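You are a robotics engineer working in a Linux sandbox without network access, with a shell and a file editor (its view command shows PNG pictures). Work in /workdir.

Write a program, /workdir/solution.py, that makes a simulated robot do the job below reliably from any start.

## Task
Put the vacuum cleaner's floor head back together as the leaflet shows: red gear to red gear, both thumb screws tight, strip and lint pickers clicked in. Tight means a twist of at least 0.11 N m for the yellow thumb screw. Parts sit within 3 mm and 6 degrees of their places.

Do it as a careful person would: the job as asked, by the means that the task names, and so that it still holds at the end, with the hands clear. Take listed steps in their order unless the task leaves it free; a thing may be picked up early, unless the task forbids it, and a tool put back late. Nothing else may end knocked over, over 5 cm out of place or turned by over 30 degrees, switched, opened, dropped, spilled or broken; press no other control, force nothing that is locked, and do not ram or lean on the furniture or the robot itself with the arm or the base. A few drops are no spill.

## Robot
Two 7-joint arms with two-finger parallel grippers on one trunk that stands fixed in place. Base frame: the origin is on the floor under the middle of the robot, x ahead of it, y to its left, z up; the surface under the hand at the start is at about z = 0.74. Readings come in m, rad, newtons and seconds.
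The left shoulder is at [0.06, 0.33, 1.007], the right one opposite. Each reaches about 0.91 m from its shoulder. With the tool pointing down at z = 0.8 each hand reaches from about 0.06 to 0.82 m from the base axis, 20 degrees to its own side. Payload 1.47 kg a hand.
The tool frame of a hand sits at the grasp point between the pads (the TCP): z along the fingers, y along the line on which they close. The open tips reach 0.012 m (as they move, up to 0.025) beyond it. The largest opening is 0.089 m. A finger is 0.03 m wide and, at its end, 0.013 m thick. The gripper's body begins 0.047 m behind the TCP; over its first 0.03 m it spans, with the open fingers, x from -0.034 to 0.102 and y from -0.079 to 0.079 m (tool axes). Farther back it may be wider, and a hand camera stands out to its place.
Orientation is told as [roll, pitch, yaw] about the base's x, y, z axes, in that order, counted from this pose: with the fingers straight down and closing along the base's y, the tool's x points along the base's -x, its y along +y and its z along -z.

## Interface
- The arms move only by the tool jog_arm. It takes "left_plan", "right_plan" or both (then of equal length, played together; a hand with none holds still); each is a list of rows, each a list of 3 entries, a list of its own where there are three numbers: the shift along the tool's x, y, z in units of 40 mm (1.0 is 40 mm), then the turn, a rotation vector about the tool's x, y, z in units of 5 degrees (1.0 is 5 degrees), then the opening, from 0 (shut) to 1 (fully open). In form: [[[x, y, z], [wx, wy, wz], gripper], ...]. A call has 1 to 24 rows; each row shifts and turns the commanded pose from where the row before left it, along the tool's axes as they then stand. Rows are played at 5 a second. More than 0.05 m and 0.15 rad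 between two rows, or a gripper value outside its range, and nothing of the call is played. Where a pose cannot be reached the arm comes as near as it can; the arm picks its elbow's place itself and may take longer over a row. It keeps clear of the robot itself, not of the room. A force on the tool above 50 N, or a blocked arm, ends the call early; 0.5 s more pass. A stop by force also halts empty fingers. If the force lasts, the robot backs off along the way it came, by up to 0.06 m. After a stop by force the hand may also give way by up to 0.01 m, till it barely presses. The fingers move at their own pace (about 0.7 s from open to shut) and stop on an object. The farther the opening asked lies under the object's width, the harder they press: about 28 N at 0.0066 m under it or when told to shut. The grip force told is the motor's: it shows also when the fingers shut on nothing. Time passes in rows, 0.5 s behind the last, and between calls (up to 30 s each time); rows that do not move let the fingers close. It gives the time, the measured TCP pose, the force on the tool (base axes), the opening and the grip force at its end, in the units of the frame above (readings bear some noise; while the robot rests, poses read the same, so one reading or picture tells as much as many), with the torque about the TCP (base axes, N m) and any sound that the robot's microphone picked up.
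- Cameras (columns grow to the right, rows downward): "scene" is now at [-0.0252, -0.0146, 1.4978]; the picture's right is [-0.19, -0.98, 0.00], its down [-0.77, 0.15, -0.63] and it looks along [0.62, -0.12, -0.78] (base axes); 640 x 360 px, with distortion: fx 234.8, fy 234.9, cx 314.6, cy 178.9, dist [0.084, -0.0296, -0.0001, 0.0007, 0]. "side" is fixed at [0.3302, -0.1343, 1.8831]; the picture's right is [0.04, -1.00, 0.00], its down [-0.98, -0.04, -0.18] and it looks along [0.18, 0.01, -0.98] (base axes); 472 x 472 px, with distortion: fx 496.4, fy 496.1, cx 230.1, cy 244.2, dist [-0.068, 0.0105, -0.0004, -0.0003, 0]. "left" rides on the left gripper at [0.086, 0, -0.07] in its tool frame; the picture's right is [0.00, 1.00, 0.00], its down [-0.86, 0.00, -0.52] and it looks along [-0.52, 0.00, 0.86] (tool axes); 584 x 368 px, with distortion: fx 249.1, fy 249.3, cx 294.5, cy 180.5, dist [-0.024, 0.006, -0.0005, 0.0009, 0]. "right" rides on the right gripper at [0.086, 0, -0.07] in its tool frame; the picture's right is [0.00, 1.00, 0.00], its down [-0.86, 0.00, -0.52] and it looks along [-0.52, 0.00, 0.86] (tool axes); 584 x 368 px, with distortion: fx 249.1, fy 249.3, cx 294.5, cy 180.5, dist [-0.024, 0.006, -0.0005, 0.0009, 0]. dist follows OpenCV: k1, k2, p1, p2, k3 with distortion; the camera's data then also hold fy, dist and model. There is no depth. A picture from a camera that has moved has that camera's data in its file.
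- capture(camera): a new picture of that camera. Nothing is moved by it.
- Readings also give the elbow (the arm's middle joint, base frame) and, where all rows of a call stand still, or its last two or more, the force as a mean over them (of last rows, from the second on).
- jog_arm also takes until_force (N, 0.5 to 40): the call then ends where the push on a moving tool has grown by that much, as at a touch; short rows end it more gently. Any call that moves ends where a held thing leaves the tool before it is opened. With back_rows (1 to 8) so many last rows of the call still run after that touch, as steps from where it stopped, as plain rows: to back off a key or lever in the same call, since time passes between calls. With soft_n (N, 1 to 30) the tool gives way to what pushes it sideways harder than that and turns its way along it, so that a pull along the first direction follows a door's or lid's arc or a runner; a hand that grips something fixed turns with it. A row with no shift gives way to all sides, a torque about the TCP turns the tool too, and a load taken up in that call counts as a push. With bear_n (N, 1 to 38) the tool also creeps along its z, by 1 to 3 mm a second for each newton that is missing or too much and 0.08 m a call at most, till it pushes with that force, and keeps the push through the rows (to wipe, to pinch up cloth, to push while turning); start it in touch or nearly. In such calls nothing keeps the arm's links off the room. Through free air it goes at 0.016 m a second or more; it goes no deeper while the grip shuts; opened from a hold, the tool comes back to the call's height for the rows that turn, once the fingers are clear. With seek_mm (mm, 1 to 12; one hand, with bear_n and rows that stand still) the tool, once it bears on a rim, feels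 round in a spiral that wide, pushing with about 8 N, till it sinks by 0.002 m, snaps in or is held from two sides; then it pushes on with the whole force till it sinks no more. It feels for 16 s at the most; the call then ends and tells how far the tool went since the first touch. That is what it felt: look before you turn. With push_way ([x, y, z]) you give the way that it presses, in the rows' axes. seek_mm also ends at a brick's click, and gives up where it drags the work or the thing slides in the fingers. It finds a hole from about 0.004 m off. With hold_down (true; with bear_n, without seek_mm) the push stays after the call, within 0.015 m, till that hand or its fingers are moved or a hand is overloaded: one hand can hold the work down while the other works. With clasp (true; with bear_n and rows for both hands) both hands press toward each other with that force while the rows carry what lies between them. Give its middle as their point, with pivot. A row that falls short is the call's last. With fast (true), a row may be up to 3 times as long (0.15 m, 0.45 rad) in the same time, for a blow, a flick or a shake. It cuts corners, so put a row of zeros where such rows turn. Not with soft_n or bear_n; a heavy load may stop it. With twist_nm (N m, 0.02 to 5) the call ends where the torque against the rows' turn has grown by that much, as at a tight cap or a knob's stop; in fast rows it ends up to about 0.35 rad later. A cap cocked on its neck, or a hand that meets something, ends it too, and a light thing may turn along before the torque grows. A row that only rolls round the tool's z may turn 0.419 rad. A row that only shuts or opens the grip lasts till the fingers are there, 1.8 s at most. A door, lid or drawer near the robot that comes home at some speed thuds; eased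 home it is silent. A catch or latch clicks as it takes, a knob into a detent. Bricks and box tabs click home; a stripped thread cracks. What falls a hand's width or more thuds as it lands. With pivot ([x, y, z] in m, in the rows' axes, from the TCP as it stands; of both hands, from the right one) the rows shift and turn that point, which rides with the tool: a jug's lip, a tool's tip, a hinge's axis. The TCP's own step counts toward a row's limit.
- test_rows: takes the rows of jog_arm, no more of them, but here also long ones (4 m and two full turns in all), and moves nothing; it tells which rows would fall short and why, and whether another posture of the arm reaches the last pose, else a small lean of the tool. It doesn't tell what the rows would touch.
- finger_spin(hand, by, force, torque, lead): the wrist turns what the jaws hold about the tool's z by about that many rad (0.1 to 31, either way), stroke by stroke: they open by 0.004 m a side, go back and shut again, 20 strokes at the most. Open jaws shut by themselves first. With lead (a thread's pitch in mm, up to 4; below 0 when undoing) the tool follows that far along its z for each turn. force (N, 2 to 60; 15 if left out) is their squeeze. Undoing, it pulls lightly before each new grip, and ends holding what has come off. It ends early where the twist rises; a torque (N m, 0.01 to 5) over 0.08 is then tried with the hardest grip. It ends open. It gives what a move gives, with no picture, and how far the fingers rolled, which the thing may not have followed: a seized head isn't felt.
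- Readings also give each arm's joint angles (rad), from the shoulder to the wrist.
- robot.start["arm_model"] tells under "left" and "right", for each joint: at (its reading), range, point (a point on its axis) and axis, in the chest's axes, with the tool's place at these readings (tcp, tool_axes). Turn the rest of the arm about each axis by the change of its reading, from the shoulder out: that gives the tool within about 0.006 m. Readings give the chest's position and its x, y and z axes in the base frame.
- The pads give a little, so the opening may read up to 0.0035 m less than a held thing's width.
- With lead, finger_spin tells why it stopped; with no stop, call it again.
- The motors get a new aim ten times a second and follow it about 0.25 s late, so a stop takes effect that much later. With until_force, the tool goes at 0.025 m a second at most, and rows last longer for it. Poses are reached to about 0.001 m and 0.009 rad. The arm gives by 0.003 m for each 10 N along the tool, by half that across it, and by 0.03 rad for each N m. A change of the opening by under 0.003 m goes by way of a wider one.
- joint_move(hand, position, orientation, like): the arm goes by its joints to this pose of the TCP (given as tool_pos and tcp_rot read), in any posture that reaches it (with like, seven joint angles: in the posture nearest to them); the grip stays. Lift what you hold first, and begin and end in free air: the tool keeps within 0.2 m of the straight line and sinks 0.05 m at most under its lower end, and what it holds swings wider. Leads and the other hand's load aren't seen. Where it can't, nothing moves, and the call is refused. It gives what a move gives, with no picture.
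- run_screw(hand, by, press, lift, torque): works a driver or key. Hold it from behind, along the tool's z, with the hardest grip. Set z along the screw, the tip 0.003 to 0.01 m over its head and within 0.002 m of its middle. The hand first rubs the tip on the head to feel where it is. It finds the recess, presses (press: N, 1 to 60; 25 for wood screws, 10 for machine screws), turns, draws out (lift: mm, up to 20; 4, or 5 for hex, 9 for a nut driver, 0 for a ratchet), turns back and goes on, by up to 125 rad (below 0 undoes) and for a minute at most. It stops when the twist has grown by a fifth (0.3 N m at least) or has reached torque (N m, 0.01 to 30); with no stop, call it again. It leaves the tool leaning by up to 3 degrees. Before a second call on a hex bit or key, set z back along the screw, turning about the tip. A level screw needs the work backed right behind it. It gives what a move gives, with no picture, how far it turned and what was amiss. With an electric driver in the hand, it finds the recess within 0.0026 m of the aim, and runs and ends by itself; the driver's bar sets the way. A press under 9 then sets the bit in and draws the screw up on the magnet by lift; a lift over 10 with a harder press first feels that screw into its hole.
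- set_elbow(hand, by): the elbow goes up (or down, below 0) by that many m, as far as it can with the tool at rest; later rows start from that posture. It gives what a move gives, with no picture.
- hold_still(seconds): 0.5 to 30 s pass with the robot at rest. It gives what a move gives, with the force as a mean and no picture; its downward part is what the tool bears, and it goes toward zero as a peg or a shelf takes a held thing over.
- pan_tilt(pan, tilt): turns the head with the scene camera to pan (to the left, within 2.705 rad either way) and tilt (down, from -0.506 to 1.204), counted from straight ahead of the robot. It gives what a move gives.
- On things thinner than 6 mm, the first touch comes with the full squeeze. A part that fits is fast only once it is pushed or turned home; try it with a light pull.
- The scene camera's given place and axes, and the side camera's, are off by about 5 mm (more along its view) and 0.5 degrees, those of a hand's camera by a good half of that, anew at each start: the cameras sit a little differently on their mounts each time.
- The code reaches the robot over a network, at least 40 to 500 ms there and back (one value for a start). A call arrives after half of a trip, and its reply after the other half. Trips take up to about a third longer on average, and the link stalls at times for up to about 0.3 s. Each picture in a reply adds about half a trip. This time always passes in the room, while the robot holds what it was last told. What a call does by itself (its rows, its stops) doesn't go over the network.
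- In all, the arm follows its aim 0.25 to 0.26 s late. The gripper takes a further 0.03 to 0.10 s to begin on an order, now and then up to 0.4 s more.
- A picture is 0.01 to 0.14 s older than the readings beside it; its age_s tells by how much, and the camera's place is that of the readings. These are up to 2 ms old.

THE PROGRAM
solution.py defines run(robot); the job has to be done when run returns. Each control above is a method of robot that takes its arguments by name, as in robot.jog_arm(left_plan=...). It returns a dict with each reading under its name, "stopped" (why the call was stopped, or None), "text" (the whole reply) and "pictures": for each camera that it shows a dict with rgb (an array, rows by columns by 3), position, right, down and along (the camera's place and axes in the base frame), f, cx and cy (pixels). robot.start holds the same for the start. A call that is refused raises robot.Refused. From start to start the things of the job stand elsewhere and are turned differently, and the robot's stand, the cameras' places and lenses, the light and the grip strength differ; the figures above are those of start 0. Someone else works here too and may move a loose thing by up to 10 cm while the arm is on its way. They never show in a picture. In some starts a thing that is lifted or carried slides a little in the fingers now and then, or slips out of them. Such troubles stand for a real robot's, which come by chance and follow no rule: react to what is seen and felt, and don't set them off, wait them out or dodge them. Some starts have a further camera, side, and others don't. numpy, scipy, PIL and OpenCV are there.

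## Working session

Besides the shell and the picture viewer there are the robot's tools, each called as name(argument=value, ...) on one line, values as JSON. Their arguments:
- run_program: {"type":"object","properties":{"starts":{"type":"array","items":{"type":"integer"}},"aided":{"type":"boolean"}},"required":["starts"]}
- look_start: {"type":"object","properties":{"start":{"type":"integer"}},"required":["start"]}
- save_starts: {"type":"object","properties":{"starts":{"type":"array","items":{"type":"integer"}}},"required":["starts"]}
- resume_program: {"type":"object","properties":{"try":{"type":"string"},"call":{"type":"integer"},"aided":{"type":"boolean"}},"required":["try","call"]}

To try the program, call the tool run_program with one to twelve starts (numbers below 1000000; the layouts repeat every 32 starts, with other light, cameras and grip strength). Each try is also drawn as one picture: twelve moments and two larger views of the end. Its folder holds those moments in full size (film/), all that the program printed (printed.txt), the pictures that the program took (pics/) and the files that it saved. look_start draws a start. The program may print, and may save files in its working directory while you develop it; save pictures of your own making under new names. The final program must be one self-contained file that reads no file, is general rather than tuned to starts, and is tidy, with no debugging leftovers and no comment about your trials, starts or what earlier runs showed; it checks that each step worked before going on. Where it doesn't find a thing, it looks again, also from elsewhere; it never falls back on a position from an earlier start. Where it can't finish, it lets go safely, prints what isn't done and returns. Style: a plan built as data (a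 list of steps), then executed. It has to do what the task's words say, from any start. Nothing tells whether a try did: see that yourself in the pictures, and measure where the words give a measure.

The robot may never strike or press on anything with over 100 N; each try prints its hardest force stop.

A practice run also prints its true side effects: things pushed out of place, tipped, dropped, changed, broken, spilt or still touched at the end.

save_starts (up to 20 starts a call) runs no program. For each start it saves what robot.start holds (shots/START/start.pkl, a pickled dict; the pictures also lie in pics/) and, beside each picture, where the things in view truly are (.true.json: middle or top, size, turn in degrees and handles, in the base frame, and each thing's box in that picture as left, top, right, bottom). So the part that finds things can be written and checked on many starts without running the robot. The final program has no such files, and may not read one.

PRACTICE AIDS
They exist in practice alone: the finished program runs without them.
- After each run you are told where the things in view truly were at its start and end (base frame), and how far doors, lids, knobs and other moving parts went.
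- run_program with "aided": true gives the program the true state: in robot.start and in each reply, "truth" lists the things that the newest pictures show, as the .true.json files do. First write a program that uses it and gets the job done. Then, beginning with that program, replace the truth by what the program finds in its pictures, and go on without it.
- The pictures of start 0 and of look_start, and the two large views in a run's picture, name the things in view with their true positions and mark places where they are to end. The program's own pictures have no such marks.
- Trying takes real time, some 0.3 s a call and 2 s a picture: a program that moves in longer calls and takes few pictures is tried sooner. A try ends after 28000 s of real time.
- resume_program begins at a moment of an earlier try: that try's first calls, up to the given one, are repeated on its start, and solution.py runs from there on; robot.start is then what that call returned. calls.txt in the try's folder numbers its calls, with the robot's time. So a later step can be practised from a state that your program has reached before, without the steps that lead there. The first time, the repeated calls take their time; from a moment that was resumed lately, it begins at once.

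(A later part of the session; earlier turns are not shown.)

View /workdir/runs/034_start225/film.png

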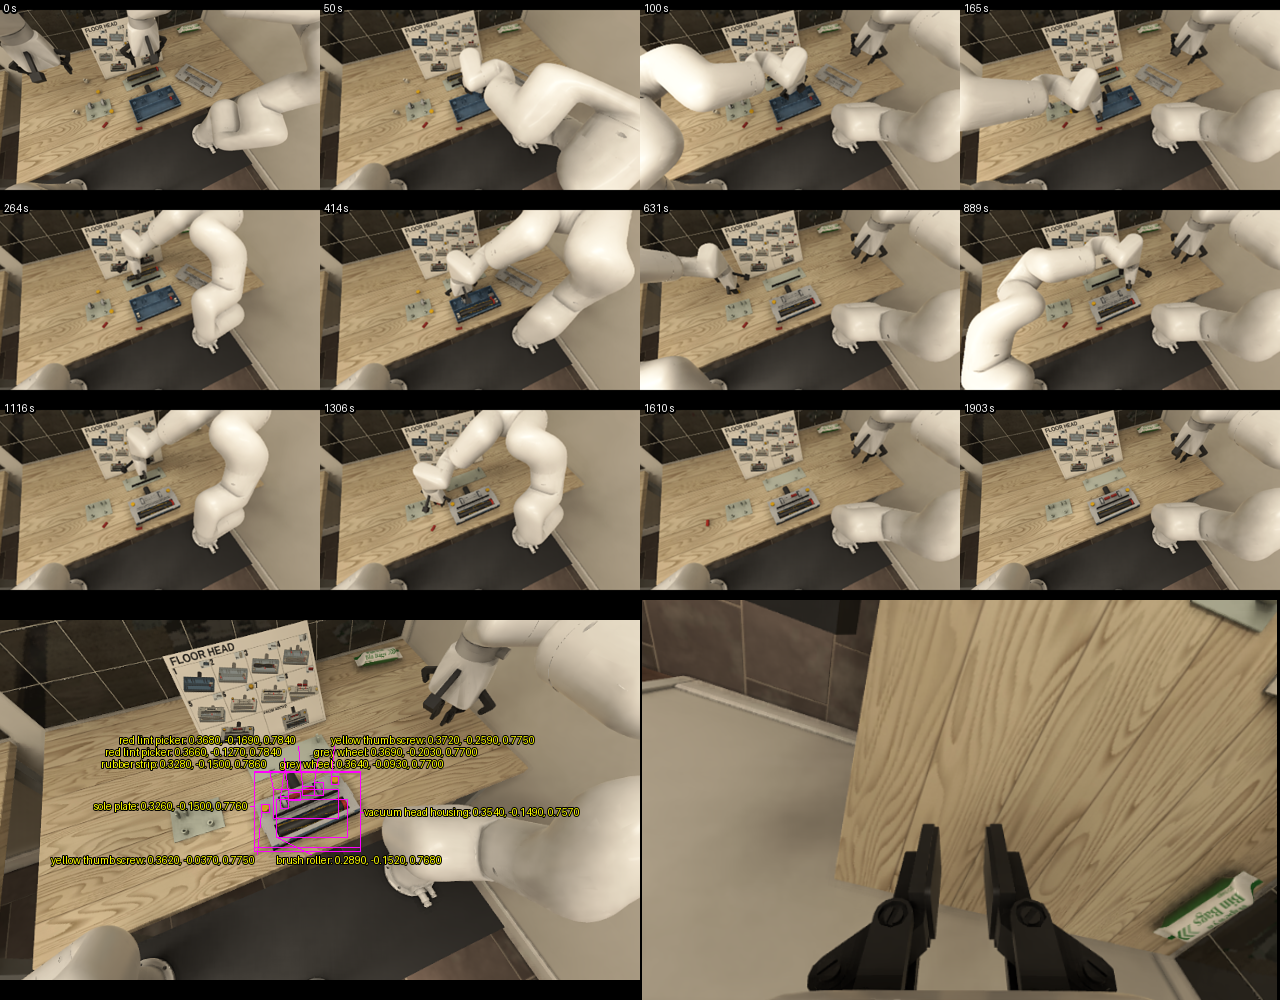

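View /workdir/runs/034_start204/film.png

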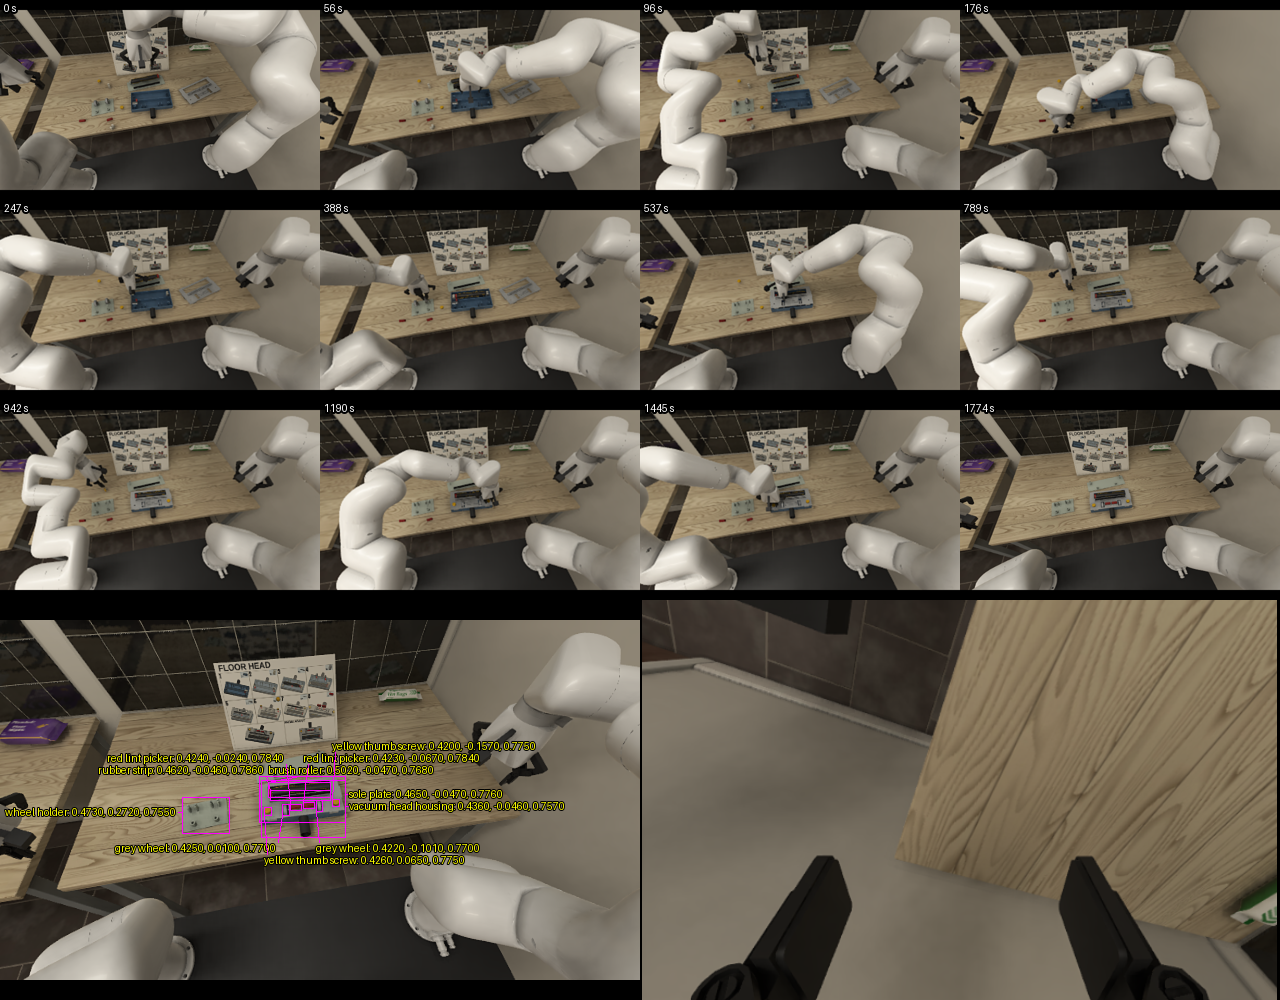

